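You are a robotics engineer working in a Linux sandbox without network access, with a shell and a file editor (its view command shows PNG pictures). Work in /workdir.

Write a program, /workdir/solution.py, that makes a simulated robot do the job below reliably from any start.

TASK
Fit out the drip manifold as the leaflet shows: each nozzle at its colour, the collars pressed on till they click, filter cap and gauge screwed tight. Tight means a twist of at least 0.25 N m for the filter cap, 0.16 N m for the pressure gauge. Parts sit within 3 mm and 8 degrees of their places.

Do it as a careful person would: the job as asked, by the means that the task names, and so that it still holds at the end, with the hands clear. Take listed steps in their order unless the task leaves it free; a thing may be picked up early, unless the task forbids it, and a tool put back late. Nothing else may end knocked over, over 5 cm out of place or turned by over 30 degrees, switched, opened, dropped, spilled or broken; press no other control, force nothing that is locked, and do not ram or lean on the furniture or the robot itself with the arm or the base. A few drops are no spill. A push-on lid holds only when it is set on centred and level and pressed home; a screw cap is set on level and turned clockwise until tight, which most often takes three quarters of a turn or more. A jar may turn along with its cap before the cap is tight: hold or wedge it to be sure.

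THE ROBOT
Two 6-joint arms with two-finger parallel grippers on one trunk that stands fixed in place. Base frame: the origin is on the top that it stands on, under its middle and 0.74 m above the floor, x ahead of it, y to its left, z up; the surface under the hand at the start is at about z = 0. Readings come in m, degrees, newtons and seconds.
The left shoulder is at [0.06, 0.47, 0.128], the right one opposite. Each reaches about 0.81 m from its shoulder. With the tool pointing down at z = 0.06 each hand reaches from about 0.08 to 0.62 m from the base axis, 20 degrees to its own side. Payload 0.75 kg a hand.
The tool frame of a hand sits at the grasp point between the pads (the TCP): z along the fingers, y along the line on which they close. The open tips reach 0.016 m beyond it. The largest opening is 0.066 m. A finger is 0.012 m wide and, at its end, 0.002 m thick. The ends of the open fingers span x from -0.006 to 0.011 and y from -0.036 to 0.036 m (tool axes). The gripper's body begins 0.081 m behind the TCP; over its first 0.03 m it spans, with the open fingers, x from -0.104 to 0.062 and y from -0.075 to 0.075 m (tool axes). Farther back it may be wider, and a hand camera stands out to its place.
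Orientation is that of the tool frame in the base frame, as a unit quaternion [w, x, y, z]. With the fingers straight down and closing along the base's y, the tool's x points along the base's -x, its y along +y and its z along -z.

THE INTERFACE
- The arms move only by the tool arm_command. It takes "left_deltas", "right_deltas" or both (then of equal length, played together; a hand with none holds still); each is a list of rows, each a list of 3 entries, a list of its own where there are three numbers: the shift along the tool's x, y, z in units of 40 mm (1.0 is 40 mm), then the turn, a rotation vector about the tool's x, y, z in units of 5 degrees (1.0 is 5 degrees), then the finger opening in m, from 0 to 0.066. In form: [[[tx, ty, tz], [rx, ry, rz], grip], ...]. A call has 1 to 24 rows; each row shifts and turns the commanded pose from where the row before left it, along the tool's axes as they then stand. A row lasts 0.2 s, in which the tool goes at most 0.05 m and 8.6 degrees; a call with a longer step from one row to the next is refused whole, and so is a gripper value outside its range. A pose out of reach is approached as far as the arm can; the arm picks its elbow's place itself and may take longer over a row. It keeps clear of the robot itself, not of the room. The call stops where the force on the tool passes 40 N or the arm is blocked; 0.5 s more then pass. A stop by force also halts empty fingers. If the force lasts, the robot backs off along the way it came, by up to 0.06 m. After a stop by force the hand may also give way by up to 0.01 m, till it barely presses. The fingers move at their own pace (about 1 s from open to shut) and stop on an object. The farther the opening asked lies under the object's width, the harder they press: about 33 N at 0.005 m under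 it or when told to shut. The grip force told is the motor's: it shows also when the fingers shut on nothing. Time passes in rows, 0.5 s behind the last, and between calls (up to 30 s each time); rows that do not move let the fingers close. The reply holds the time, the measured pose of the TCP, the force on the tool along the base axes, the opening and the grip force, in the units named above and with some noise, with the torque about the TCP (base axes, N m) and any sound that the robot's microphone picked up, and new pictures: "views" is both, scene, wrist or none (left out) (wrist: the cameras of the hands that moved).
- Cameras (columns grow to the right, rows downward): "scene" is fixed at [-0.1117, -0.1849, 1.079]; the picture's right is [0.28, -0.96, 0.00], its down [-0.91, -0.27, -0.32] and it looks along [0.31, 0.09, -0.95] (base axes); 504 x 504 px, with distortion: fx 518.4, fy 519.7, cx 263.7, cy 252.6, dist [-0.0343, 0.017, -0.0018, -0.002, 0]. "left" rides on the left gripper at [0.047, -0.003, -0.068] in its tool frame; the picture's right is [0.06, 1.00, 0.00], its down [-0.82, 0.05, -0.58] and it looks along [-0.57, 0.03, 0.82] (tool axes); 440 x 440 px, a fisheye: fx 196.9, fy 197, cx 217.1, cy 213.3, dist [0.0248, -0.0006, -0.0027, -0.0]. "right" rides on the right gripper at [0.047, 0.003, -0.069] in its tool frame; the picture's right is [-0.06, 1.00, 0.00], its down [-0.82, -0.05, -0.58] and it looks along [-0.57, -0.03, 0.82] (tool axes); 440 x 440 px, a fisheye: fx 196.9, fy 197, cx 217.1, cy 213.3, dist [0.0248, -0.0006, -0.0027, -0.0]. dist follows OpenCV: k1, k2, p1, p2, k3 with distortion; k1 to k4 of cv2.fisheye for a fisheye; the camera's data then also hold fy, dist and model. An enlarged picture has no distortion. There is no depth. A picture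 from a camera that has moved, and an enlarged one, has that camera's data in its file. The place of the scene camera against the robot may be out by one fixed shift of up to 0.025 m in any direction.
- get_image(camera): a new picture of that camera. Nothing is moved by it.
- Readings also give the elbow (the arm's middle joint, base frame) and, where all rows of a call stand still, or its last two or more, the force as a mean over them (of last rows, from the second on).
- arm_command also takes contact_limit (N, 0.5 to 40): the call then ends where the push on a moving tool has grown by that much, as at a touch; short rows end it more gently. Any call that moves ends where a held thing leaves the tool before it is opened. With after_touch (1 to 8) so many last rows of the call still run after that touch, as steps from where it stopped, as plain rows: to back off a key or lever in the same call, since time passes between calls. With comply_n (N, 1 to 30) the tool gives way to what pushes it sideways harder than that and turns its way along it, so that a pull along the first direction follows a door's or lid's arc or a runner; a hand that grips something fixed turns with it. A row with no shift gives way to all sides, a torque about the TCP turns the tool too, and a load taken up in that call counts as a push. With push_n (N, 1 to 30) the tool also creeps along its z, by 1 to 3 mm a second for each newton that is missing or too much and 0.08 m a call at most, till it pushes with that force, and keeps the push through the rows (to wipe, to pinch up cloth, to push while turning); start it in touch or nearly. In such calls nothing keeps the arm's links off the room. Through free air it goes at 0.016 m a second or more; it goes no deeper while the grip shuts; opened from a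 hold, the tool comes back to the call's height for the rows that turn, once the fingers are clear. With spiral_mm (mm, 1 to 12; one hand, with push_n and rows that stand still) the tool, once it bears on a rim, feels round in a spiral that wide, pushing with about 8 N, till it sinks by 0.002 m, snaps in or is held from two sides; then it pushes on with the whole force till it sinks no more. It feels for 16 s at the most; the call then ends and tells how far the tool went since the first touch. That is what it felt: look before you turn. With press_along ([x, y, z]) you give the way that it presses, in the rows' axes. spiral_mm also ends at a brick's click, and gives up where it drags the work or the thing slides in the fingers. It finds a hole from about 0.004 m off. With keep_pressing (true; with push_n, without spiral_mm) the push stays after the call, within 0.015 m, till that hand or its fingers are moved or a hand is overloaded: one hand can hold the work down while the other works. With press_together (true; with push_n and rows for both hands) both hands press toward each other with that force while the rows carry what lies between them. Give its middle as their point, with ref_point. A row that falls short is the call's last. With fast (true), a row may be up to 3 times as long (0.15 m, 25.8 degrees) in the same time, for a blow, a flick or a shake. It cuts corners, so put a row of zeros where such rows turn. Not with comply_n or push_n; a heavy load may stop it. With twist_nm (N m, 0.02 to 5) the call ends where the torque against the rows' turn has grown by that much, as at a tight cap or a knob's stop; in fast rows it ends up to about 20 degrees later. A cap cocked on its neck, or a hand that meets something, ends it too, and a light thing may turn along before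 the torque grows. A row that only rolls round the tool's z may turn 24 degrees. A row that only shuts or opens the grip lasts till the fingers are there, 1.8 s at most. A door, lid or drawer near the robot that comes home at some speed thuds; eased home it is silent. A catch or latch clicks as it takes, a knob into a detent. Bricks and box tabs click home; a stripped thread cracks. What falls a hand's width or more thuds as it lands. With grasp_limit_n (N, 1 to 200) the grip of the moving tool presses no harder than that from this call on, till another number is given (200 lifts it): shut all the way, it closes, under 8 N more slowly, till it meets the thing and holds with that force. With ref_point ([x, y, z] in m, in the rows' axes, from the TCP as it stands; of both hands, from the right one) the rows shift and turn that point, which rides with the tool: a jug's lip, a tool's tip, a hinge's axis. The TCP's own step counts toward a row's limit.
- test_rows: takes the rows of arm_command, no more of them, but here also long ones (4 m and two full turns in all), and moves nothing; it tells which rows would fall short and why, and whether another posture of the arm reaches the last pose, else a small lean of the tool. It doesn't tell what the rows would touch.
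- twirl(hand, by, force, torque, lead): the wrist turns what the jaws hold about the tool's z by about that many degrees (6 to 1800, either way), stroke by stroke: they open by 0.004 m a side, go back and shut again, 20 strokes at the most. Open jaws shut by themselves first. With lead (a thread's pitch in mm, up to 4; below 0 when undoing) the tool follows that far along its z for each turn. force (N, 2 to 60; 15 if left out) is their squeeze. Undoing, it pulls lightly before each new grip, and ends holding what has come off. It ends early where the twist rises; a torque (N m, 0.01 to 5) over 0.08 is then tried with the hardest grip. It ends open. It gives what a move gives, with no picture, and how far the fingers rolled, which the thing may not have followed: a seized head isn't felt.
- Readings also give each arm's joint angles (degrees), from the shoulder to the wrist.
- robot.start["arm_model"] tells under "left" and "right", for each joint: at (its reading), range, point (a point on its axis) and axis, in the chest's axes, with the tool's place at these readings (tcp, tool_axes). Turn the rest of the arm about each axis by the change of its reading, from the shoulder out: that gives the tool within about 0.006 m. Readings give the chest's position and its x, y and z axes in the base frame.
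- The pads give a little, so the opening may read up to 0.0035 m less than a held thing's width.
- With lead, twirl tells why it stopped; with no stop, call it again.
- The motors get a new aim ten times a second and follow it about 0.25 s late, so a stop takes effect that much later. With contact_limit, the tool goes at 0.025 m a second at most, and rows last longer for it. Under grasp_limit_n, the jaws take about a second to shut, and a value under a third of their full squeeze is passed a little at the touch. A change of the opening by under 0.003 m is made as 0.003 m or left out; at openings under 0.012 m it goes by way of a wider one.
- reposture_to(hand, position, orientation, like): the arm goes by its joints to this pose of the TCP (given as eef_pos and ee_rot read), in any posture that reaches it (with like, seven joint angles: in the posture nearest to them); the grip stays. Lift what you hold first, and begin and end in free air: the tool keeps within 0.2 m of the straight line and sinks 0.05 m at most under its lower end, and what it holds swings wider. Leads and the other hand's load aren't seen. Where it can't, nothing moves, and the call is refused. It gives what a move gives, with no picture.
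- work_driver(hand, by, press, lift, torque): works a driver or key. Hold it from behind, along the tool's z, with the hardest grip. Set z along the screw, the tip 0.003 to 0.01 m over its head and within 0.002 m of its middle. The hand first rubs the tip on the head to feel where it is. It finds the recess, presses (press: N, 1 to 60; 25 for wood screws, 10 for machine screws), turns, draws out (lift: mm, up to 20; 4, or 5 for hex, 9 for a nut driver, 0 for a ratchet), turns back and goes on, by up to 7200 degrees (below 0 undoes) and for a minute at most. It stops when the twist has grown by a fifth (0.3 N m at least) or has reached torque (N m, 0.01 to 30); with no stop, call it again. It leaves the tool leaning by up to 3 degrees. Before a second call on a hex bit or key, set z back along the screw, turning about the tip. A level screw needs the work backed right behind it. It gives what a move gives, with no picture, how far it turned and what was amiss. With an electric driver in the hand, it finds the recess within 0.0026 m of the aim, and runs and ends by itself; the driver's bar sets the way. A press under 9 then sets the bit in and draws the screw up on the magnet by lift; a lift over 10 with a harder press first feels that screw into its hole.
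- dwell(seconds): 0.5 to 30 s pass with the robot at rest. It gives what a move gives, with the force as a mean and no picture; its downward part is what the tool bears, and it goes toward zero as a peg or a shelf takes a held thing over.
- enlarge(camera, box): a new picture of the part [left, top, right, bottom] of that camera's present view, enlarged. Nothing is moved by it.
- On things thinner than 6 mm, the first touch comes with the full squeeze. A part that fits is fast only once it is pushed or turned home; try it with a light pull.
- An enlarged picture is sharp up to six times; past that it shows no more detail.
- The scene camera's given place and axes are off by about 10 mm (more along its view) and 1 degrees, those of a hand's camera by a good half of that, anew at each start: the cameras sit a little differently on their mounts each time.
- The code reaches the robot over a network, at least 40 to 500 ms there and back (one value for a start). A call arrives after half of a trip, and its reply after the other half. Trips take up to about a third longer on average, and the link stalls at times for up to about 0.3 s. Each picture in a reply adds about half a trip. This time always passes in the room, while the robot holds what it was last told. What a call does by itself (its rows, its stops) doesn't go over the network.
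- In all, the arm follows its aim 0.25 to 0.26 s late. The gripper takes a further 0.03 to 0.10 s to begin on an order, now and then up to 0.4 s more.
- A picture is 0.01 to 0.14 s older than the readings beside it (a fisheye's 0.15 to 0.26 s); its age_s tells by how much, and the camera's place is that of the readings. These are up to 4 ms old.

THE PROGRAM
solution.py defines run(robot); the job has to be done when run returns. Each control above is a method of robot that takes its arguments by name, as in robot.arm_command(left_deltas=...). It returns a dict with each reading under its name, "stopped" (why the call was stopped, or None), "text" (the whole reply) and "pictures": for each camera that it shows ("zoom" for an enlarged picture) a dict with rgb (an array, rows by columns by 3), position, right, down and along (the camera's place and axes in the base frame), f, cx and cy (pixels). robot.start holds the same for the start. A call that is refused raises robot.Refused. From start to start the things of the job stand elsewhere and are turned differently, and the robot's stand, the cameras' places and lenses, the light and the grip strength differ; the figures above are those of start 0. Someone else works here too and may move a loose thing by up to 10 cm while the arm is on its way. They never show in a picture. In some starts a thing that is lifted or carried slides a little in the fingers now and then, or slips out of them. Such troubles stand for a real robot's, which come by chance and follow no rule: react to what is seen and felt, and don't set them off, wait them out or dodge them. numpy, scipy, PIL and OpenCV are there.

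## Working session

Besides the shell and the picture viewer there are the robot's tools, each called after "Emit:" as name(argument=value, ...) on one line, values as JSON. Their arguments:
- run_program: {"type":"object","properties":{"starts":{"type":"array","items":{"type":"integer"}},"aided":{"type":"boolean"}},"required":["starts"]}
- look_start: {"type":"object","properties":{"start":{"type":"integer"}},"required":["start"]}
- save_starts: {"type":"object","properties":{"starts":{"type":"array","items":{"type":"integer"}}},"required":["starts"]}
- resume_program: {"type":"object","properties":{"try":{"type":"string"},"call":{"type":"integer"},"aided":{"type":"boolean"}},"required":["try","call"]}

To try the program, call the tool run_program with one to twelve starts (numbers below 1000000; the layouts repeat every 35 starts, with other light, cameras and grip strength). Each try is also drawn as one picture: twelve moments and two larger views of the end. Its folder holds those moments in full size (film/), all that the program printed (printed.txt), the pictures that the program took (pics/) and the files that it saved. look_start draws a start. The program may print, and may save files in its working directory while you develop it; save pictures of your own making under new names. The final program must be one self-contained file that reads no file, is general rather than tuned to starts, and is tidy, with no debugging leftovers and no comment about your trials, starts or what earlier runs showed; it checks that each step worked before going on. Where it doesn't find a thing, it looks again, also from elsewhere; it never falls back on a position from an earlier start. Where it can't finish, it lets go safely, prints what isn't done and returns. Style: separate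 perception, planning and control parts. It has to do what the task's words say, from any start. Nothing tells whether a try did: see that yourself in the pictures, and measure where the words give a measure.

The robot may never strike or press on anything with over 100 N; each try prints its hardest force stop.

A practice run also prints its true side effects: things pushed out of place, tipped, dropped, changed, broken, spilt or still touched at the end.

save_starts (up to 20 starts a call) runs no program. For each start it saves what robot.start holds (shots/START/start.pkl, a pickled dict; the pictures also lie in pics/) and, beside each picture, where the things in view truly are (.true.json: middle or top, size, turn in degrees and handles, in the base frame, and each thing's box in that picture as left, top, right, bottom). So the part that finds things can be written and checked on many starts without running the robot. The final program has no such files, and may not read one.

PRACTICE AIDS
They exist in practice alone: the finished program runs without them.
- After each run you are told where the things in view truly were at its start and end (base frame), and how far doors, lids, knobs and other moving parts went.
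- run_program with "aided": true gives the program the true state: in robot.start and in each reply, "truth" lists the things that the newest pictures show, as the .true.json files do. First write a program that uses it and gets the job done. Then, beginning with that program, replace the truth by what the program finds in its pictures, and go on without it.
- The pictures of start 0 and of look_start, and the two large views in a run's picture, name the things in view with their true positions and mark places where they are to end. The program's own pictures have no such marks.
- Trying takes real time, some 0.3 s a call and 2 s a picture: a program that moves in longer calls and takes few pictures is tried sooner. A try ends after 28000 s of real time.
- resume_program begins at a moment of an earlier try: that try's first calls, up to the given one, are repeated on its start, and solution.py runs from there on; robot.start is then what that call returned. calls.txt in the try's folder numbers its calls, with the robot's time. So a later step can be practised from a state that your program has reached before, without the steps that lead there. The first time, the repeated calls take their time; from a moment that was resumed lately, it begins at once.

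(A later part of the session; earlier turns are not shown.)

```bash
cd /workdir && cat mk.sh && wc -l src/*.py tools/*.py && cat src/a_geom.py src/b_vision.py
```

```text
#!/bin/bash
# usage: mk.sh [extra files] -> solution.py
cd /workdir/src; cat $(ls a_geom.py b_vision.py c_kin.py d_models.py e_calib.py e_parts.py f_plan.py f_grasp.py g_servo.py h_job.py i_steps.py 2>/dev/null) "$@" > ../solution.py; python -m py_compile ../solution.py
    77 src/a_geom.py
   302 src/b_vision.py
    79 src/c_kin.py
    32 src/cam.py
   114 src/d_models.py
    34 src/dev.py
   132 src/e_calib.py
    34 src/explib.py
    95 src/f_grasp.py
   152 src/f_plan.py
   215 src/g_servo.py
   100 src/h_job.py
    62 src/x_run.py
    25 tools/al.py
    17 tools/c1.py
    89 tools/core.py
    31 tools/k1.py
    19 tools/kin.py
    21 tools/lib.py
    19 tools/manif.py
    16 tools/mont.py
    59 tools/p1.py
    28 tools/s1.py
     4 tools/s2.py
    10 tools/t1.py
    10 tools/t2.py
    20 tools/t3.py
    25 tools/t4.py
    26 tools/t5.py
    14 tools/t6.py
    18 tools/t7.py
    18 tools/t8.py
  1897 total
import copy

import cv2
import numpy as np
from scipy.optimize import least_squares
from scipy.spatial.transform import Rotation

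MM = 1e-3
DEG = np.pi / 180
UP = np.array([0.0, 0.0, 1.0])


# ----------------------------------------------------------------------------
# Geometry
# ----------------------------------------------------------------------------

def unit(v):
    v = np.asarray(v, float)
    return v / (np.linalg.norm(v, axis=-1, keepdims=True) + 1e-12)


def turn(vector):
    """Rotation matrix of a rotation vector."""
    return cv2.Rodrigues(np.asarray(vector, float))[0]


def turn_vector(matrix):
    return Rotation.from_matrix(matrix).as_rotvec()


def turn_between(a, b):
    """The shortest rotation that takes direction a to direction b."""
    axis = np.cross(unit(a), unit(b))
    if np.linalg.norm(axis) < 1e-9:
        axis = np.cross(a, [0.3, 0.5, 0.8])
    return turn(unit(axis) * angle_between(a, b))


def angle_between(a, b):
    return float(np.arccos(np.clip(unit(a) @ unit(b), -1, 1)))


class Pose:
    """A rigid frame: origin p and axes R (as columns)."""

    def __init__(self, p=(0, 0, 0), R=np.eye(3)):
        self.p = np.array(p, float)
        self.R = np.array(R, float)

    def __matmul__(self, other):
        return Pose(self.p + self.R @ other.p, self.R @ other.R)

    def __call__(self, points):
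        return np.asarray(points, float) @ self.R.T + self.p

    @property
    def inv(self):
        return Pose(-self.R.T @ self.p, self.R.T)

    @property
    def axis(self):
        return self.R[:, 2]

    def shifted(self, by):
        return Pose(self.p + by, self.R)

    def nudged(self, step):
        """Shifted by step[:3] and turned about its origin by step[3:], both in the outer axes."""
        return Pose(self.p + step[:3], turn(step[3:]) @ self.R)

    def step_to(self, other):
        return np.r_[other.p - self.p, turn_vector(other.R @ self.R.T)]


def pose_along(p, axis):
    return Pose(p, turn_between(UP, axis))


# ----------------------------------------------------------------------------
# Perception: cameras, shapes and the fitting of shapes to pictures
# ----------------------------------------------------------------------------

class View:
    """One picture with its lens; pose is the camera's frame."""

    def __init__(self, picture):
        u, _, vt = np.linalg.svd(np.array([picture["right"], picture["down"], picture["along"]], float).T)
        self.pose = Pose(picture["position"], u @ vt)
        self.rgb = np.asarray(picture["rgb"])
        self.focal = np.array([picture["f"], picture.get("fy", picture["f"])], float)
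        self.centre = np.array([picture["cx"], picture["cy"]], float)
        self.model = picture.get("model")
        self.k = np.array(picture.get("dist", [0] * 5), float)
        self.smooth = cv2.GaussianBlur(self.rgb.astype(np.float32), (0, 0), 0.7)
        self.hsv = cv2.cvtColor(self.smooth / 255, cv2.COLOR_RGB2HSV)
        self.hidden = np.zeros(self.rgb.shape[:2], bool)
        self.told = self.joints = self.tool = self.gap = None       # the state of the hand that carried the camera
        self._grain = {}

    def forget(self):
        """Drops what was worked out with the present mask."""
        self._grain = {}

    def pixels(self, points):
        """Pixels of points that are given in the camera's frame."""
        x, y, z = np.moveaxis(np.asarray(points, float), -1, 0)
        k = self.k
        if self.model == "fisheye":
            r = np.hypot(x, y) + 1e-12
            t = np.arctan2(r, z)
            scale = t * self._bend(t * t) / r
            a, b = x * scale, y * scale
        else:
            z = np.maximum(z, 1e-3)
            a, b = x / z, y / z
            if self.model:
                r2 = np.minimum(a * a + b * b, 2.0)
                scale = 1 + r2 * (k[0] + r2 * (k[1] + r2 * k[4]))
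                a, b = (a * scale + 2 * k[2] * a * b + k[3] * (r2 + 2 * a * a),
                        b * scale + k[2] * (r2 + 2 * b * b) + 2 * k[3] * a * b)
        return np.stack([a, b], -1) * self.focal + self.centre

    def _bend(self, t2):
        k = self.k
        return 1 + t2 * (k[0] + t2 * (k[1] + t2 * (k[2] + t2 * k[3])))

    def rays(self, pixels):
        """Unit directions, in the camera's frame, of pixels."""
        flat = (np.asarray(pixels, float) - self.centre) / self.focal
        if self.model == "fisheye":
            r = np.linalg.norm(flat, axis=-1, keepdims=True) + 1e-12
            t = r
            for _ in range(6):
                t = r / self._bend(t * t)
            return np.concatenate([flat * np.sin(t) / r, np.cos(t)], -1)
        ray = np.concatenate([flat, np.ones_like(flat[..., :1])], -1)
        for _ in range(5 if self.model else 0):
            ray[..., :2] += flat - (self.pixels(ray) - self.centre) / self.focal
        return unit(ray)

    def project(self, points):
        return self.pixels(self.pose.inv(points))

    def at_height(self, pixels, height):
        """Where the rays of pixels meet a level plane; those that never do end far away."""
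        rays = self.rays(pixels) @ self.pose.R.T
        return self.pose.p + rays * (height - self.pose.p[2]) / np.minimum(rays[..., 2:], -0.02)

    def scale_at(self, point):
        """Pixels a metre, across the line of sight, at a point."""
        ahead = self.pose.inv(point)
        across = turn_between(UP, ahead).T[:2] * 1e-4
        return np.sqrt(abs(np.linalg.det(self.pixels(ahead + across) - self.pixels(ahead)))) / 1e-4

    def placed(self, pose):
        """The same picture with its camera at another pose."""
        other = copy.copy(self)
        other.pose = pose
        return other

    def shows(self, pixels, border=3):
        """Which pixels lie in the picture and are not behind the fingers."""
        height, width = self.hidden.shape
        u, v = pixels[..., 0], pixels[..., 1]
        inside = (u >= border) & (v >= border) & (u < width - border) & (v < height - border)
        if self.model == "fisheye":
            inside &= np.linalg.norm(pixels - self.centre, axis=-1) < 0.5 * width
        return inside & ~self.hidden[np.clip(v, 0, height - 1).astype(int), np.clip(u, 0, width - 1).astype(int)]

    def colours(self, pixels):
        flat = np.asarray(pixels, np.float32).reshape(-1, pixels.shape[-2], 2)
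        found = cv2.remap(self.smooth, flat[..., 0], flat[..., 1], cv2.INTER_LINEAR, borderMode=cv2.BORDER_REPLICATE)
        return found.reshape(pixels.shape[:-1] + (3,))

    def grain(self, blur):
        """Cosine and sine of twice the edges' direction, fading out where there is no edge."""
        if blur not in self._grain:
            level = cv2.GaussianBlur(self.smooth.mean(-1), (0, 0), 3) + 25
            gx = cv2.Sobel(self.smooth, cv2.CV_32F, 1, 0) / 8
            gy = cv2.Sobel(self.smooth, cv2.CV_32F, 0, 1) / 8
            xx, xy, yy = (gx * gx).sum(-1), (gx * gy).sum(-1), (gy * gy).sum(-1)
            norm = xx + yy + (0.045 * level) ** 2
            field = np.dstack([(xx - yy) / norm, 2 * xy / norm]) * ~self.hidden[..., None]
            self._grain[blur] = cv2.GaussianBlur(field.astype(np.float32), (0, 0), blur)
        return self._grain[blur]


class Lathe:
    """A solid of revolution. Its profile, (radius, height) in mm, runs upward on the outside."""

    def __init__(self, profile, rims=None, walls=None, pose=Pose(), around=48):
        self.profile = np.array(profile, float) * MM
        self.pose = pose
        count = len(self.profile)
        rises = np.diff(self.profile[:, 1]) > 0
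        self.rims = [i for i in range(count) if self.profile[i, 0] > 0] if rims is None else rims
        self.walls = [i for i in range(count - 1) if rises[i]] if walls is None else walls
        self.shares = [(np.arange(n) + 0.5) / n for n in
                       (int(np.clip(np.ptp(self.profile[i:i + 2, 1]) / (1.5 * MM), 1, 16)) for i in self.walls)]
        angles = (np.arange(around) + 0.5) * 2 * np.pi / around
        self.circle = np.c_[np.cos(angles), np.sin(angles), 0 * angles]

    def edges(self, eye):
        """Points and tangents of the rims and of the outline seen from eye, and which of them exist."""
        eye = self.pose.inv(eye)
        points = [self.circle * self.profile[i, 0] + UP * self.profile[i, 1] for i in self.rims]
        tangents = [np.cross(UP, self.circle)] * len(self.rims)
        exists = [np.ones(len(self.circle), bool)] * len(self.rims)
        for i, share in zip(self.walls, self.shares):
            (r0, z0), (r1, z1) = self.profile[i:i + 2]
            cosine = (r0 - (r1 - r0) / (z1 - z0) * (z0 - eye[2])) / (np.hypot(eye[0], eye[1]) + 1e-9)
            for side in (-1, 1):
                angle = np.arctan2(eye[1], eye[0]) + side * np.arccos(np.clip(cosine, -1, 1))
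                out = np.array([np.cos(angle), np.sin(angle), 0])
                along = out * (r1 - r0) + UP * (z1 - z0)
                points.append(out * r0 + UP * z0 + share[:, None] * along)
                tangents.append(np.tile(unit(along), (len(share), 1)))
                exists.append(np.full(len(share), abs(cosine) < 1))
        if not points:
            return np.zeros((0, 3)), np.zeros((0, 3)), np.zeros(0, bool)
        return self.pose(np.vstack(points)), np.vstack(tangents) @ self.pose.R.T, np.concatenate(exists)

    def hides(self, eye, points, slack=0.4 * MM):
        """Which points lie behind this solid."""
        start = self.pose.inv(points)
        way = self.pose.inv(eye) - start
        length = np.linalg.norm(way, axis=1, keepdims=True)
        way = way / length
        (r0, z0), (r1, z1) = self.profile[:-1].T, self.profile[1:].T
        r0, r1 = r0 - 0.02 * MM, r1 - 0.02 * MM
        flat = np.abs(z1 - z0) < 1e-9
        pz, wz = start[:, 2:], way[:, 2:] + 1e-12
        a = (way[:, :2] ** 2).sum(1, keepdims=True)
        b = (way[:, :2] * start[:, :2]).sum(1, keepdims=True)
        c = (start[:, :2] ** 2).sum(1, keepdims=True)
        t = (z0 - pz) / wz
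        radius = np.sqrt(np.abs(a * t * t + 2 * b * t + c))
        hit = flat & (t > slack) & (t < length) & (radius >= np.minimum(r0, r1)) & (radius <= np.maximum(r0, r1))
        slope = (r1 - r0) / np.where(flat, 1, z1 - z0)
        base, rate = r0 + slope * (pz - z0), slope * wz
        qa, qb, qc = a - rate ** 2 + 1e-12, b - base * rate, c - base ** 2
        square = qb * qb - qa * qc
        for side in (-1, 1):
            t = (-qb + side * np.sqrt(np.abs(square))) / qa
            z = pz + t * wz
            hit |= (~flat & (square > 0) & (t > slack) & (t < length)
                    & (z >= np.minimum(z0, z1)) & (z <= np.maximum(z0, z1)))
        return hit.any(1)


class Lines:
    """Straight edges, each a pair of points in mm."""

    def __init__(self, pairs, spacing=3.0):
        points, tangents = [], []
        for a, b in np.array(pairs, float):
            count = max(2, int(round(np.linalg.norm(b - a) / spacing)))
            points.append((a + (np.arange(count)[:, None] + 0.5) / count * (b - a)) * MM)
            tangents.append(np.tile(unit(b - a), (count, 1)))
        self.points, self.tangents = np.vstack(points), np.vstack(tangents)

    def edges(self, eye):
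        return self.points, self.tangents, np.ones(len(self.points), bool)

    def hides(self, eye, points):
        return np.zeros(len(points), bool)


class Shape:
    """A rigid thing made of Lathe and Lines pieces."""

    def __init__(self, *pieces):
        self.pieces = pieces

    def edges(self, eye):
        return [np.concatenate(part) for part in zip(*(piece.edges(eye) for piece in self.pieces))]

    def hides(self, eye, points):
        return np.any([piece.hides(eye, points) for piece in self.pieces], 0)


class Outline:
    """The edges of a shape that a view shows; pose is the shape's frame in the camera's."""

    def __init__(self, view, shape, pose, blockers=()):
        eye = pose.inv.p
        points, tangents, keep = shape.edges(eye)
        ahead = pose(points)
        keep = keep & view.shows(view.pixels(ahead)) & (ahead[:, 2] > 0.01)
        keep[keep] = ~shape.hides(eye, points[keep])
        for other, place in blockers:
            keep[keep] = ~other.hides(place.inv.p, place.inv(ahead[keep]))
        self.keep, self.points = keep, points[keep]
        self.pixels = view.pixels(ahead[keep])
        along = unit(view.pixels(pose(self.points + 1e-4 * tangents[keep])) - self.pixels)
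        self.normals = along[:, ::-1] * [1, -1]


def edge_offsets(view, outline, reach):
    """For each outline point: how far along its normal the picture's edge lies, and how clear that edge is."""
    steps = np.arange(-np.ceil(reach) - 2, np.ceil(reach) + 2.1, 0.5)
    line = outline.pixels[:, None] + steps[None, :, None] * outline.normals[:, None]
    side = outline.normals[:, None, ::-1] * [1.2, -1.2]
    left, middle, right = view.colours(line + side), view.colours(line), view.colours(line - side)
    colour = (left + middle + right) / 3
    level = colour.mean(-1)[:, 1:-1] + 25
    across = np.linalg.norm(colour[:, 2:] - colour[:, :-2], axis=-1)
    lengthwise = np.linalg.norm(left - right, axis=-1)[:, 1:-1] / 2.4
    before, here, after = across[:, :-2], across[:, 1:-1], across[:, 2:]
    strength = (np.maximum(across - 1.5 * lengthwise, 0) / level)[:, 1:-1]
    at = steps[2:-2]
    merit = (np.sqrt(np.minimum(strength, 0.25)) * np.exp(-0.5 * (at / (0.6 * reach)) ** 2)
             * ((here > before) & (here >= after)) * view.shows(line[:, 2:-2], 1))
    best = (np.arange(len(merit)), merit.argmax(1))
    fine = 0.25 * (after[best] - before[best]) / (2 * here[best] - before[best] - after[best] + 1e-6)
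    clear = np.clip((strength[best] - 0.008) / 0.035, 0, 1) * (merit[best] > 0)
    return at[best[1]] + np.clip(fine, -0.5, 0.5), clear


def best_shift(view, outline, reach, blur=1.5, sigma=None):
    """The shift of an outline, in pixels, that lays it best on the picture's edges, and its score."""
    reach = int(np.ceil(reach))
    field = cv2.copyMakeBorder(view.grain(blur), reach, reach, reach, reach, cv2.BORDER_CONSTANT)
    spots = np.round(outline.pixels).astype(int)
    low, high = spots.min(0), spots.max(0)
    stamp = np.zeros((high[1] - low[1] + 1, high[0] - low[0] + 1, 2), np.float32)
    nx, ny = outline.normals.T
    np.add.at(stamp, (spots[:, 1] - low[1], spots[:, 0] - low[0]), np.c_[nx * nx - ny * ny, 2 * nx * ny])
    window = field[low[1]:high[1] + 2 * reach + 1, low[0]:high[0] + 2 * reach + 1]
    score = cv2.matchTemplate(window, stamp, cv2.TM_CCORR) / len(spots)
    grid = np.arange(-reach, reach + 1.0)
    favour = np.exp(-0.5 * (grid[:, None] ** 2 + grid ** 2) / (sigma or 2 * reach) ** 2)
    row, column = np.unravel_index((score * favour).argmax(), score.shape)
    return np.array([grid[column], grid[row]]), float(score[row, column])


class Fit:
    """A fitted pose, its covariance (shift, turn), and the share of the outline that found an edge."""

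    def __init__(self, pose, covariance, support, count):
        self.pose, self.covariance, self.support, self.count = pose, covariance, support, count


def fit_shape(views, shape, start, information, reaches=(8, 5, 3, 2, 1.5), blockers=(), prior=None):
    """Fits a shape's pose to the edges in some views; blockers are (shape, pose) pairs that may hide it."""
    pose, prior, normal, support, count = start, prior or start, information, 0.0, 0
    for reach in reaches:
        found = []
        for view in views:
            back = view.pose.inv
            outline = Outline(view, shape, back @ pose, [(other, back @ place) for other, place in blockers])
            if len(outline.points) > 5:
                offset, clear = edge_offsets(view, outline, reach)
                found.append((view, back, outline, outline.pixels + offset[:, None] * outline.normals, clear))
        if not found:
            return Fit(pose, np.linalg.inv(information), 0.0, 0)
        for _ in range(3):
            slopes, misses = [], []
            for view, back, outline, target, _ in found:
                points = pose(outline.points)
                pixels = view.pixels(back(points))
                push = np.stack([((view.pixels(back(points + 1e-5 * e)) - pixels) * outline.normals).sum(1) / 1e-5
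                                 for e in np.eye(3)], 1)
                slopes.append(np.c_[push, np.cross(points - pose.p, push)])
                misses.append(((target - pixels) * outline.normals).sum(1))
            slope, miss = np.vstack(slopes), np.concatenate(misses)
            clear = np.concatenate([item[-1] for item in found])
            scale = max(0.3 * reach, 0.45)
            weight = clear / (1 + (miss / scale) ** 2) ** 2 / (scale ** 2 * max(4.0, len(miss) / 40))
            normal = slope.T @ (weight[:, None] * slope) + information
            pose = pose.nudged(np.linalg.solve(normal, slope.T @ (weight * miss) + information @ pose.step_to(prior)))
        support, count = float(np.mean((np.abs(miss) < 0.9) * np.minimum(2 * clear, 1))), len(miss)
    return Fit(pose, np.linalg.inv(normal), support, count)


def spread(shift, tilt):
    """Information matrix of a pose from its standard deviations, one or three for each part."""
    return np.diag(1 / np.r_[np.broadcast_to(shift, 3), np.broadcast_to(tilt, 3)] ** 2)
```

```bash
cd /workdir && cat src/c_kin.py src/d_models.py src/e_calib.py
```

```text
# ----------------------------------------------------------------------------
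# The robot's build
# ----------------------------------------------------------------------------

OPEN = 0.066
TIP = 0.0164                    # the fingertips, beyond the TCP
UPPER_ARM = np.array([0.0596, 0.0, 0.3])
FOREARM, HAND = 0.3, 0.2
FLANGE = np.array([[0.0, 0, 1], [0, 1, 0], [-1, 0, 0]])
JOINT_LOW = np.array([-170, -100, 6, -150, 14, -170]) * DEG
JOINT_HIGH = np.array([170, 66, 170, 150, 120, 170]) * DEG


def about(axis, angle):
    c, s = np.cos(angle), np.sin(angle)
    return np.array({"x": [[1, 0, 0], [0, c, -s], [0, s, c]],
                     "y": [[c, 0, s], [0, 1, 0], [-s, 0, c]],
                     "z": [[c, -s, 0], [s, c, 0], [0, 0, 1]]}[axis], float)


def tool_axes(yaw, lean=0.0, roll=0.0):
    """Fingers down and closing along y, then turned by yaw; with a lean they point away from the camera's side."""
    return about("z", yaw) @ np.diag([-1.0, 1, -1]) @ about("y", -lean) @ about("x", roll)


class Linkage:
    """The kinematics of one arm, in its six moving joints."""

    def __init__(self, side, start):
        self.sign = 1 if side == "right" else -1
        self.shoulder = np.array(start["chest position"]).round(3) + start["arm_model"][side]["point"][1]

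    def frames(self, q):
        """The tool's pose, and a point on each joint's axis with that axis."""
        waist = about("z", self.sign * q[0])
        upper = waist @ about("y", q[1])
        elbow = self.shoulder + upper @ UPPER_ARM
        fore = upper @ about("y", q[2] - np.pi / 2)
        wrist = elbow + FOREARM * fore[:, 0]
        rolled = fore @ about("x", self.sign * q[3])
        hand = rolled @ about("y", q[4]) @ about("x", self.sign * q[5])
        points = np.array([self.shoulder, self.shoulder, elbow, wrist, wrist, wrist])
        axes = np.array([self.sign * UP, waist[:, 1], waist[:, 1], self.sign * fore[:, 0], rolled[:, 1],
                         self.sign * hand[:, 0]])
        return Pose(wrist + HAND * hand[:, 0], hand @ FLANGE), points, axes

    def forward(self, q):
        return self.frames(q)[0]

    def jacobian(self, q):
        tool, points, axes = self.frames(q)
        return np.vstack([np.cross(axes, tool.p - points).T, axes.T])

    def inverse(self, tool):
        """The elbow-up joint angles of a tool pose, or None where it is out of reach."""
        x, y, z = tool.p - HAND * tool.axis - self.shoulder
        reach, upper = np.linalg.norm([x, y, z]), np.linalg.norm(UPPER_ARM)
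        inner = (upper ** 2 + FOREARM ** 2 - reach ** 2) / (2 * upper * FOREARM)
        if abs(inner) > 0.995:
            return None
        kink = np.arctan2(UPPER_ARM[0], UPPER_ARM[2])
        lift = np.arctan2(np.hypot(x, y), z) - np.arccos((upper ** 2 + reach ** 2 - FOREARM ** 2) / (2 * upper * reach))
        waist, shoulder, elbow = np.arctan2(y, x), lift - kink, np.pi - np.arccos(inner) + kink
        rest = (about("z", waist) @ about("y", shoulder + elbow - np.pi / 2)).T @ tool.R @ FLANGE.T
        return np.array([self.sign * waist, shoulder, elbow, self.sign * np.arctan2(rest[1, 0], -rest[2, 0]),
                         np.arccos(np.clip(rest[0, 0], -1, 1)), self.sign * np.arctan2(rest[0, 1], rest[0, 2])])

    def weight(self, q):
        """The torque, in N m, that the arm's own weight puts on each joint."""
        tool, points, axes = self.frames(q)
        masses = [(1, 0.8, 0.35 * points[1] + 0.65 * points[2]), (2, 0.35, 0.6 * points[2] + 0.4 * points[3]),
                  (3, 0.45, 0.15 * points[2] + 0.85 * points[3]), (5, 0.9, tool([-0.005, 0, -0.115]))]
        torque = np.zeros(6)
        for last, mass, centre in masses:
            arm = centre - points[:last + 1]
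            torque[:last + 1] += 9.81 * mass * (arm[:, 0] * axes[:last + 1, 1] - arm[:, 1] * axes[:last + 1, 0])
        return torque



# ----------------------------------------------------------------------------
# What the things look like (sizes in mm)
# ----------------------------------------------------------------------------

def at(x=0.0, y=0.0, z=0.0):
    return Pose(np.array([x, y, z]) * MM)


# The manifold's frame lies on the table under its pipe, between outlets 3 and 4; y runs toward the filter.
PLATE = 14.0
NOZZLE_COLOURS = ("red", "yellow", "green")
OUTLET_Y = 115.0 - 46.0 * np.arange(6)
STUD_Y, HOUSING_Y = 177.8, 254.4
LABEL_FIELDS = np.array([(-40.1, y, PLATE) for y in OUTLET_Y]) * MM


OUTLET_TOP, STUD_TOP, SHOULDER, NECK_TOP = 71.4, 73.9, 73.3, 90.0
OUTLETS = [Lathe([(11, 40), (11, 53.3), (14.5, 53.3), (14.5, 62.4), (11, 62.4), (11, OUTLET_TOP), (6.12, OUTLET_TOP),
                  (5.1, 70.4), (5.1, 50), (0, 50)], rims=[2, 3, 5, 6, 7], walls=[2, 4], pose=at(y=y), around=40)
           for y in OUTLET_Y]
STUD = Lathe([(11, 48), (11, 63.8), (4.95, 63.8), (4.95, 72.7), (4, STUD_TOP), (0, STUD_TOP)], rims=[1, 2, 4],
             walls=[0, 2], pose=at(y=STUD_Y))
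HOUSING = Lathe([(23.8, PLATE), (23.8, 52.5), (26.7, 52.5), (26.7, SHOULDER), (20.8, SHOULDER), (20.8, NECK_TOP),
                 (16.95, NECK_TOP), (15.7, 88.8), (15.7, 40), (0, 40)], rims=[0, 2, 3, 5, 6, 7], walls=[0, 2, 4],
                pose=at(y=HOUSING_Y), around=64)
PIPE = Lathe([(0, -142), (16.4, -142), (16.4, 235), (0, 235)], rims=[], walls=[1],
             pose=Pose([0, 0, 33.4 * MM], about("x", -np.pi / 2)))


def manifold_shape():
    corners = [(-53.6, -164.8, PLATE), (53.6, -164.8, PLATE), (53.6, 305.1, PLATE), (-53.6, 305.1, PLATE)]
    label = [((-27.7, -140.3, PLATE), (-27.7, 140.3, PLATE))]
    label += [((-53, y, PLATE), (-27.7, y, PLATE)) for y in (-140.3, 140.3)]
    for y in OUTLET_Y:
        label += [((x, y - 16, PLATE), (x, y + 16, PLATE)) for x in (-49.55, -30.7)]
        label += [((-46.5, y + end, PLATE), (-33.7, y + end, PLATE)) for end in (-18.75, 18.75)]
    return Shape(Lines(list(zip(corners, np.roll(corners, 1, 0))), 12), Lines(label, 3.5), *OUTLETS, STUD, HOUSING, PIPE)


MANIFOLD = manifold_shape()


class Kind:
    """A sort of part. Its frame lies in the middle of its foot, with z up its axis.

    bulk: cylinders (radius, low, high) that enclose it; width, grip: how thick it is where the fingertips take it, and
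    how high up that is; squeeze: the grip's force in N.
    """

    def __init__(self, name, lathe, bulk, width, grip, squeeze):
        self.name, self.shape, self.bulk = name, Shape(lathe), bulk
        self.width, self.grip, self.squeeze = width * MM, grip * MM, squeeze
        self.radius, self.height = lathe.profile.max(0)
        self.middle = UP * self.height / 2
        self.size = np.hypot(self.radius, self.height / 2)


SCREEN = Kind("filter screen",
              Lathe([(0, 0), (14.4, 0), (15.35, 1), (15.35, 7), (14.7, 7), (14.7, 55), (15.35, 55), (15.35, 61), (14.4, 62),
                     (0, 62)], rims=[2, 3, 6, 7], walls=[2, 4, 6]), [(15.5, 0, 62)], 30, 48, 12)
RING = Kind("sealing ring", Lathe([(22.5, 0), (26.7, 0), (26.7, 5), (22.5, 5), (22.5, 0)], rims=[0, 1, 2, 3], walls=[1],
                                  around=64), [(27, 0, 5)], 53.4, 0, 3)
CAP = Kind("filter cap", Lathe([(0, 0), (26.7, 0), (26.7, 39.3), (25.7, 43.4), (15, 46.4), (0, 48)], rims=[1, 3],
                               walls=[1, 2], around=64), [(27.5, 0, 48)], 54, 24, 20)
GAUGE = Kind("pressure gauge",
             Lathe([(0, 9), (6.3, 9), (6.3, 0), (11, 0), (11, 18), (21, 18), (21, 33), (19.7, 34.2), (0, 34.2)],
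                   rims=[2, 3, 5, 6, 7], walls=[3, 5], around=56), [(11, 0, 18), (21, 18, 34)], 42, 21, 20)
NOZZLE = Kind("nozzle",
              Lathe([(0, 0), (3.6, 0), (4.85, 1.5), (4.85, 13), (10.5, 13), (10.5, 16), (6.05, 16), (6.05, 35), (2.9, 39.2),
                     (2.9, 44), (4, 44), (2.45, 52), (0, 52)], rims=[1, 4, 5, 10, 11], walls=[2, 4, 6, 7, 8, 10], around=40),
              [(5, 0, 13), (10.5, 13, 16), (6, 16, 37), (4, 37, 52)], 12, 19, 25)
COLLAR = Kind("lock collar", Lathe([(11.5, 0), (14.55, 0), (14.55, 16), (6.3, 16), (6.3, 13.2), (11.5, 13.2), (11.5, 0)],
                                   rims=[1, 2, 3], walls=[1]), [(15, 0, 16)], 29.5, 5, 25)


class Thing:
    """One part, and where it was last seen."""

    def __init__(self, kind, pose, colour=None):
        self.kind, self.pose, self.colour = kind, pose, colour

    @property
    def name(self):
        return f"{self.colour} {self.kind.name}" if self.kind is NOZZLE else self.kind.name

    @property
    def middle(self):
        return self.pose(self.kind.middle)

    @property
    def tilt(self):
        return angle_between(self.pose.axis, UP)

# Cuts through a finger, in the tool's frame: z, least and most x, least and most y beyond half the gap.
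FINGER = np.array([[16.5, -1.3, 8.7, 0, 1.7], [-17, -13.3, 15.3, 3.3, 16.7], [-45, -23.4, 21, 6.1, 25], [-58, -28, 24, 7.4, 26]])


def finger_points(gap, side, step=6.0):
    """Points on the skin of one finger."""
    points = []
    for z in np.linspace(FINGER[0, 0], FINGER[-1, 0], int(np.ptp(FINGER[:, 0]) / step) + 1):
        x0, x1, y0, y1 = (np.interp(-z, -FINGER[:, 0], column) for column in FINGER[:, 1:].T)
        points += [(x, side * (y + gap / 2 / MM), z) for y in (y0, y1) for x in np.linspace(x0, x1, int((x1 - x0) / 12) + 2)]
    return np.array(points) * MM


def fingers_shape(gap):
    half, sides = gap / 2 / MM, (-1, 1)
    tips = [((8.66, s * half, 16.6), (-1.32, s * half, 16.6)) for s in sides]
    inner = [((-1.32, s * half, 16.6), (-16.92, s * (half + 4.3), -27)) for s in sides]
    outer = [((8.66, s * (half + 1.68), 16.6), (15.34, s * (half + 16.72), -17)) for s in sides]
    return Shape(Lines(tips, 0.8), Lines(inner, 2.2), Lines(outer, 1.6))


# ----------------------------------------------------------------------------
# Perception: colours, the manifold, and where the hands truly are
# ----------------------------------------------------------------------------

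# Middle and half width of the hue, in degrees, and the least saturation.
COLOURS = {"red": (-3, 10, 0.42), "yellow": (51, 11, 0.42), "green": (140, 25, 0.33)}


def has_colour(hsv, name):
    hue, width, saturation = COLOURS[name]
    return (np.abs((hsv[..., 0] - hue + 180) % 360 - 180) < width) & (hsv[..., 1] > saturation) & (hsv[..., 2] > 0.06)


def hide_fingers(view, mount):
    mask = np.zeros(view.hidden.shape, np.uint8)
    for side in (-1, 1):
        ahead = mount.inv(finger_points(view.gap, side))
        outline = np.clip(view.pixels(ahead[ahead[:, 2] > 0.005]), -3000, 3000).round().astype(np.int32)
        cv2.fillConvexPoly(mask, cv2.convexHull(outline), 1)
    if view.model == "fisheye":
        mask[int(0.85 * len(mask)):] = 1
    view.hidden = cv2.dilate(mask, disc(2 + view.focal[0] / 200)) > 0
    view.forget()


def disc(radius):
    return cv2.getStructuringElement(cv2.MORPH_ELLIPSE, (2 * int(round(radius)) + 1,) * 2)


def blobs(view, mask, height):
    """The patches of a mask as if they lay at a height: middle pixel, place and area in square mm."""
    _, _, stats, middles = cv2.connectedComponentsWithStats((mask & ~view.hidden).astype(np.uint8))
    sizes, middles = stats[1:, cv2.CC_STAT_AREA], middles[1:]
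    places = view.at_height(middles, height)
    cell = np.cross(view.at_height(middles + [1, 0], height) - places, view.at_height(middles + [0, 1], height) - places)
    return [blob for blob, size in zip(zip(middles, places, sizes * np.abs(cell[:, 2]) / MM ** 2), sizes) if size >= 5]


def label_pose(view):
    """The manifold's pose from the row of six coloured fields on its label, or None."""
    fields = [blob for name in NOZZLE_COLOURS for blob in blobs(view, has_colour(view.hsv, name), PLATE * MM)
              if 250 < blob[2] < 1300]
    places, rows = np.array([field[1] for field in fields]), []
    for first in places:
        for last in places:
            if first[1] > last[1] and 0.8 < np.linalg.norm(first - last) / (np.ptp(OUTLET_Y) * MM) < 1.25:
                gaps = np.linalg.norm(np.linspace(first, last, 6)[:, None] - places, axis=-1)
                rows.append((gaps.min(1).max(), list(gaps.argmin(1))))
    if not rows or min(rows)[0] > 9 * MM:
        return None
    row = min(rows)[1]
    along = places[row[0]] - places[row[-1]]
    level = about("z", np.arctan2(-along[0], along[1]))
    guess = Pose(places[row].mean(0) - level @ LABEL_FIELDS.mean(0), level)
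    pixels = np.array([fields[i][0] for i in row])
    step = least_squares(lambda s: np.r_[(view.project(guess.nudged(s)(LABEL_FIELDS)) - pixels).ravel(),
                                         s[:3] / 0.03, s[3:] / (3 * DEG)], np.zeros(6)).x
    return guess.nudged(step)


def shifted_to_edges(view, shape, pose, reach, blockers=(), blur=1.5, sigma=None):
    """A pose swung about the camera so that the shape's outline lies best on the edges, with the score."""
    back = view.pose.inv
    outline = Outline(view, shape, back @ pose, [(other, back @ place) for other, place in blockers])
    if len(outline.points) < 12:
        return pose, 0.0
    shift, score = best_shift(view, outline, reach, blur, sigma)
    middle = np.median(outline.pixels, axis=0)
    return view.pose @ Pose(R=turn_between(view.rays(middle), view.rays(middle + shift))) @ back @ pose, score


def find_manifold(wide, close, expected):
    """Fits the manifold to a fisheye picture and an enlarged one from the same place."""
    guesses = [label_pose(wide)]
    if expected is not None:
        guesses.append(shifted_to_edges(wide, MANIFOLD, expected, 25)[0])
    loose = spread(0.02, 5 * DEG)
    fits = [fit_shape([wide], MANIFOLD, guess, loose, (6, 4, 3, 2)) for guess in guesses if guess is not None]
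    if not fits:
        return None
    fit = fit_shape([wide, close], MANIFOLD, max(fits, key=lambda f: f.support).pose, loose, (4, 3, 2, 1.5))
    return fit if fit.support > 0.55 and fit.count > 300 else None


def find_mount(views, told):
    """The camera's frame in the tool's, from the fingers in pictures with one and the same opening."""
    shape, sights = fingers_shape(views[0].gap), [view.placed(Pose()) for view in views]
    for sight in sights:
        sight.hidden = np.zeros_like(sight.hidden)
        sight.forget()
    loose = spread(8 * MM, 0.7 * DEG)
    starts = [shifted_to_edges(sight, shape, told.inv.shifted([0, 0, depth]), 0.15 * sight.focal[0])
              for sight in sights[:4] for depth in (-0.007, 0, 0.007)]
    fits = [fit_shape(sights, shape, start, loose, (5, 3, 2, 1.5), prior=told.inv)
            for start, _ in sorted(starts, key=lambda item: -item[1])[:4]]
    return max(fits, key=lambda fit: fit.support)


def calibrate(arms, sightings, fingers, bench):
    """Finds the manifold's place and each arm's joint offsets, camera mount and foot; returns the place and the misfits.

    A sighting is (arm, read joints, the manifold's pose in the camera's frame); fingers holds each arm's Fit.
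    """
    usual = np.r_[np.array([1, 1, 1, 4, 4, 4]) * DEG, [8 * MM] * 3, [0.7 * DEG] * 3, [6 * MM] * 3]

    def unpack(x):
        return (Pose([x[0], x[1], 0], about("z", x[2])),
                {arm: (part[:6], arm.told_mount.nudged(part[6:12]), part[12:])
                 for arm, part in zip(arms, x[3:].reshape(len(arms), -1))})

    def misses(x):
        place, builds = unpack(x)
        found = []
        for arm, joints, seen in sightings:
            offsets, mount, foot = builds[arm]
            step = arm.nominal.forward(joints + offsets).shifted(foot).step_to(place @ seen.inv @ mount.inv)
            found.append(step / np.repeat([0.5 * MM, 0.17 * DEG], 3))
        for arm, fit in fingers.items():
            root = np.linalg.cholesky(np.linalg.inv(fit.covariance + np.linalg.inv(spread(0.2 * MM, 0.15 * DEG))))
            found.append(root.T @ fit.pose.step_to(builds[arm][1].inv))
        return np.concatenate(found + [x[3:] / np.tile(usual, len(arms))])

    start = np.r_[bench.p[:2], np.arctan2(bench.R[1, 0], bench.R[0, 0]), np.zeros(len(usual) * len(arms))]
    rough = least_squares(misses, start, loss="soft_l1", x_scale=0.01, max_nfev=25).x
    solution = least_squares(misses, rough, loss="cauchy", f_scale=2.5, x_scale=0.01, max_nfev=15)
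    place, builds = unpack(solution.x)
    for arm in arms:
        arm.offsets, arm.mount, foot = builds[arm]
        arm.linkage.shoulder = arm.nominal.shoulder + foot
    return place, np.sqrt(np.mean(solution.fun[:6 * len(sightings)].reshape(-1, 6) ** 2, axis=1))
```

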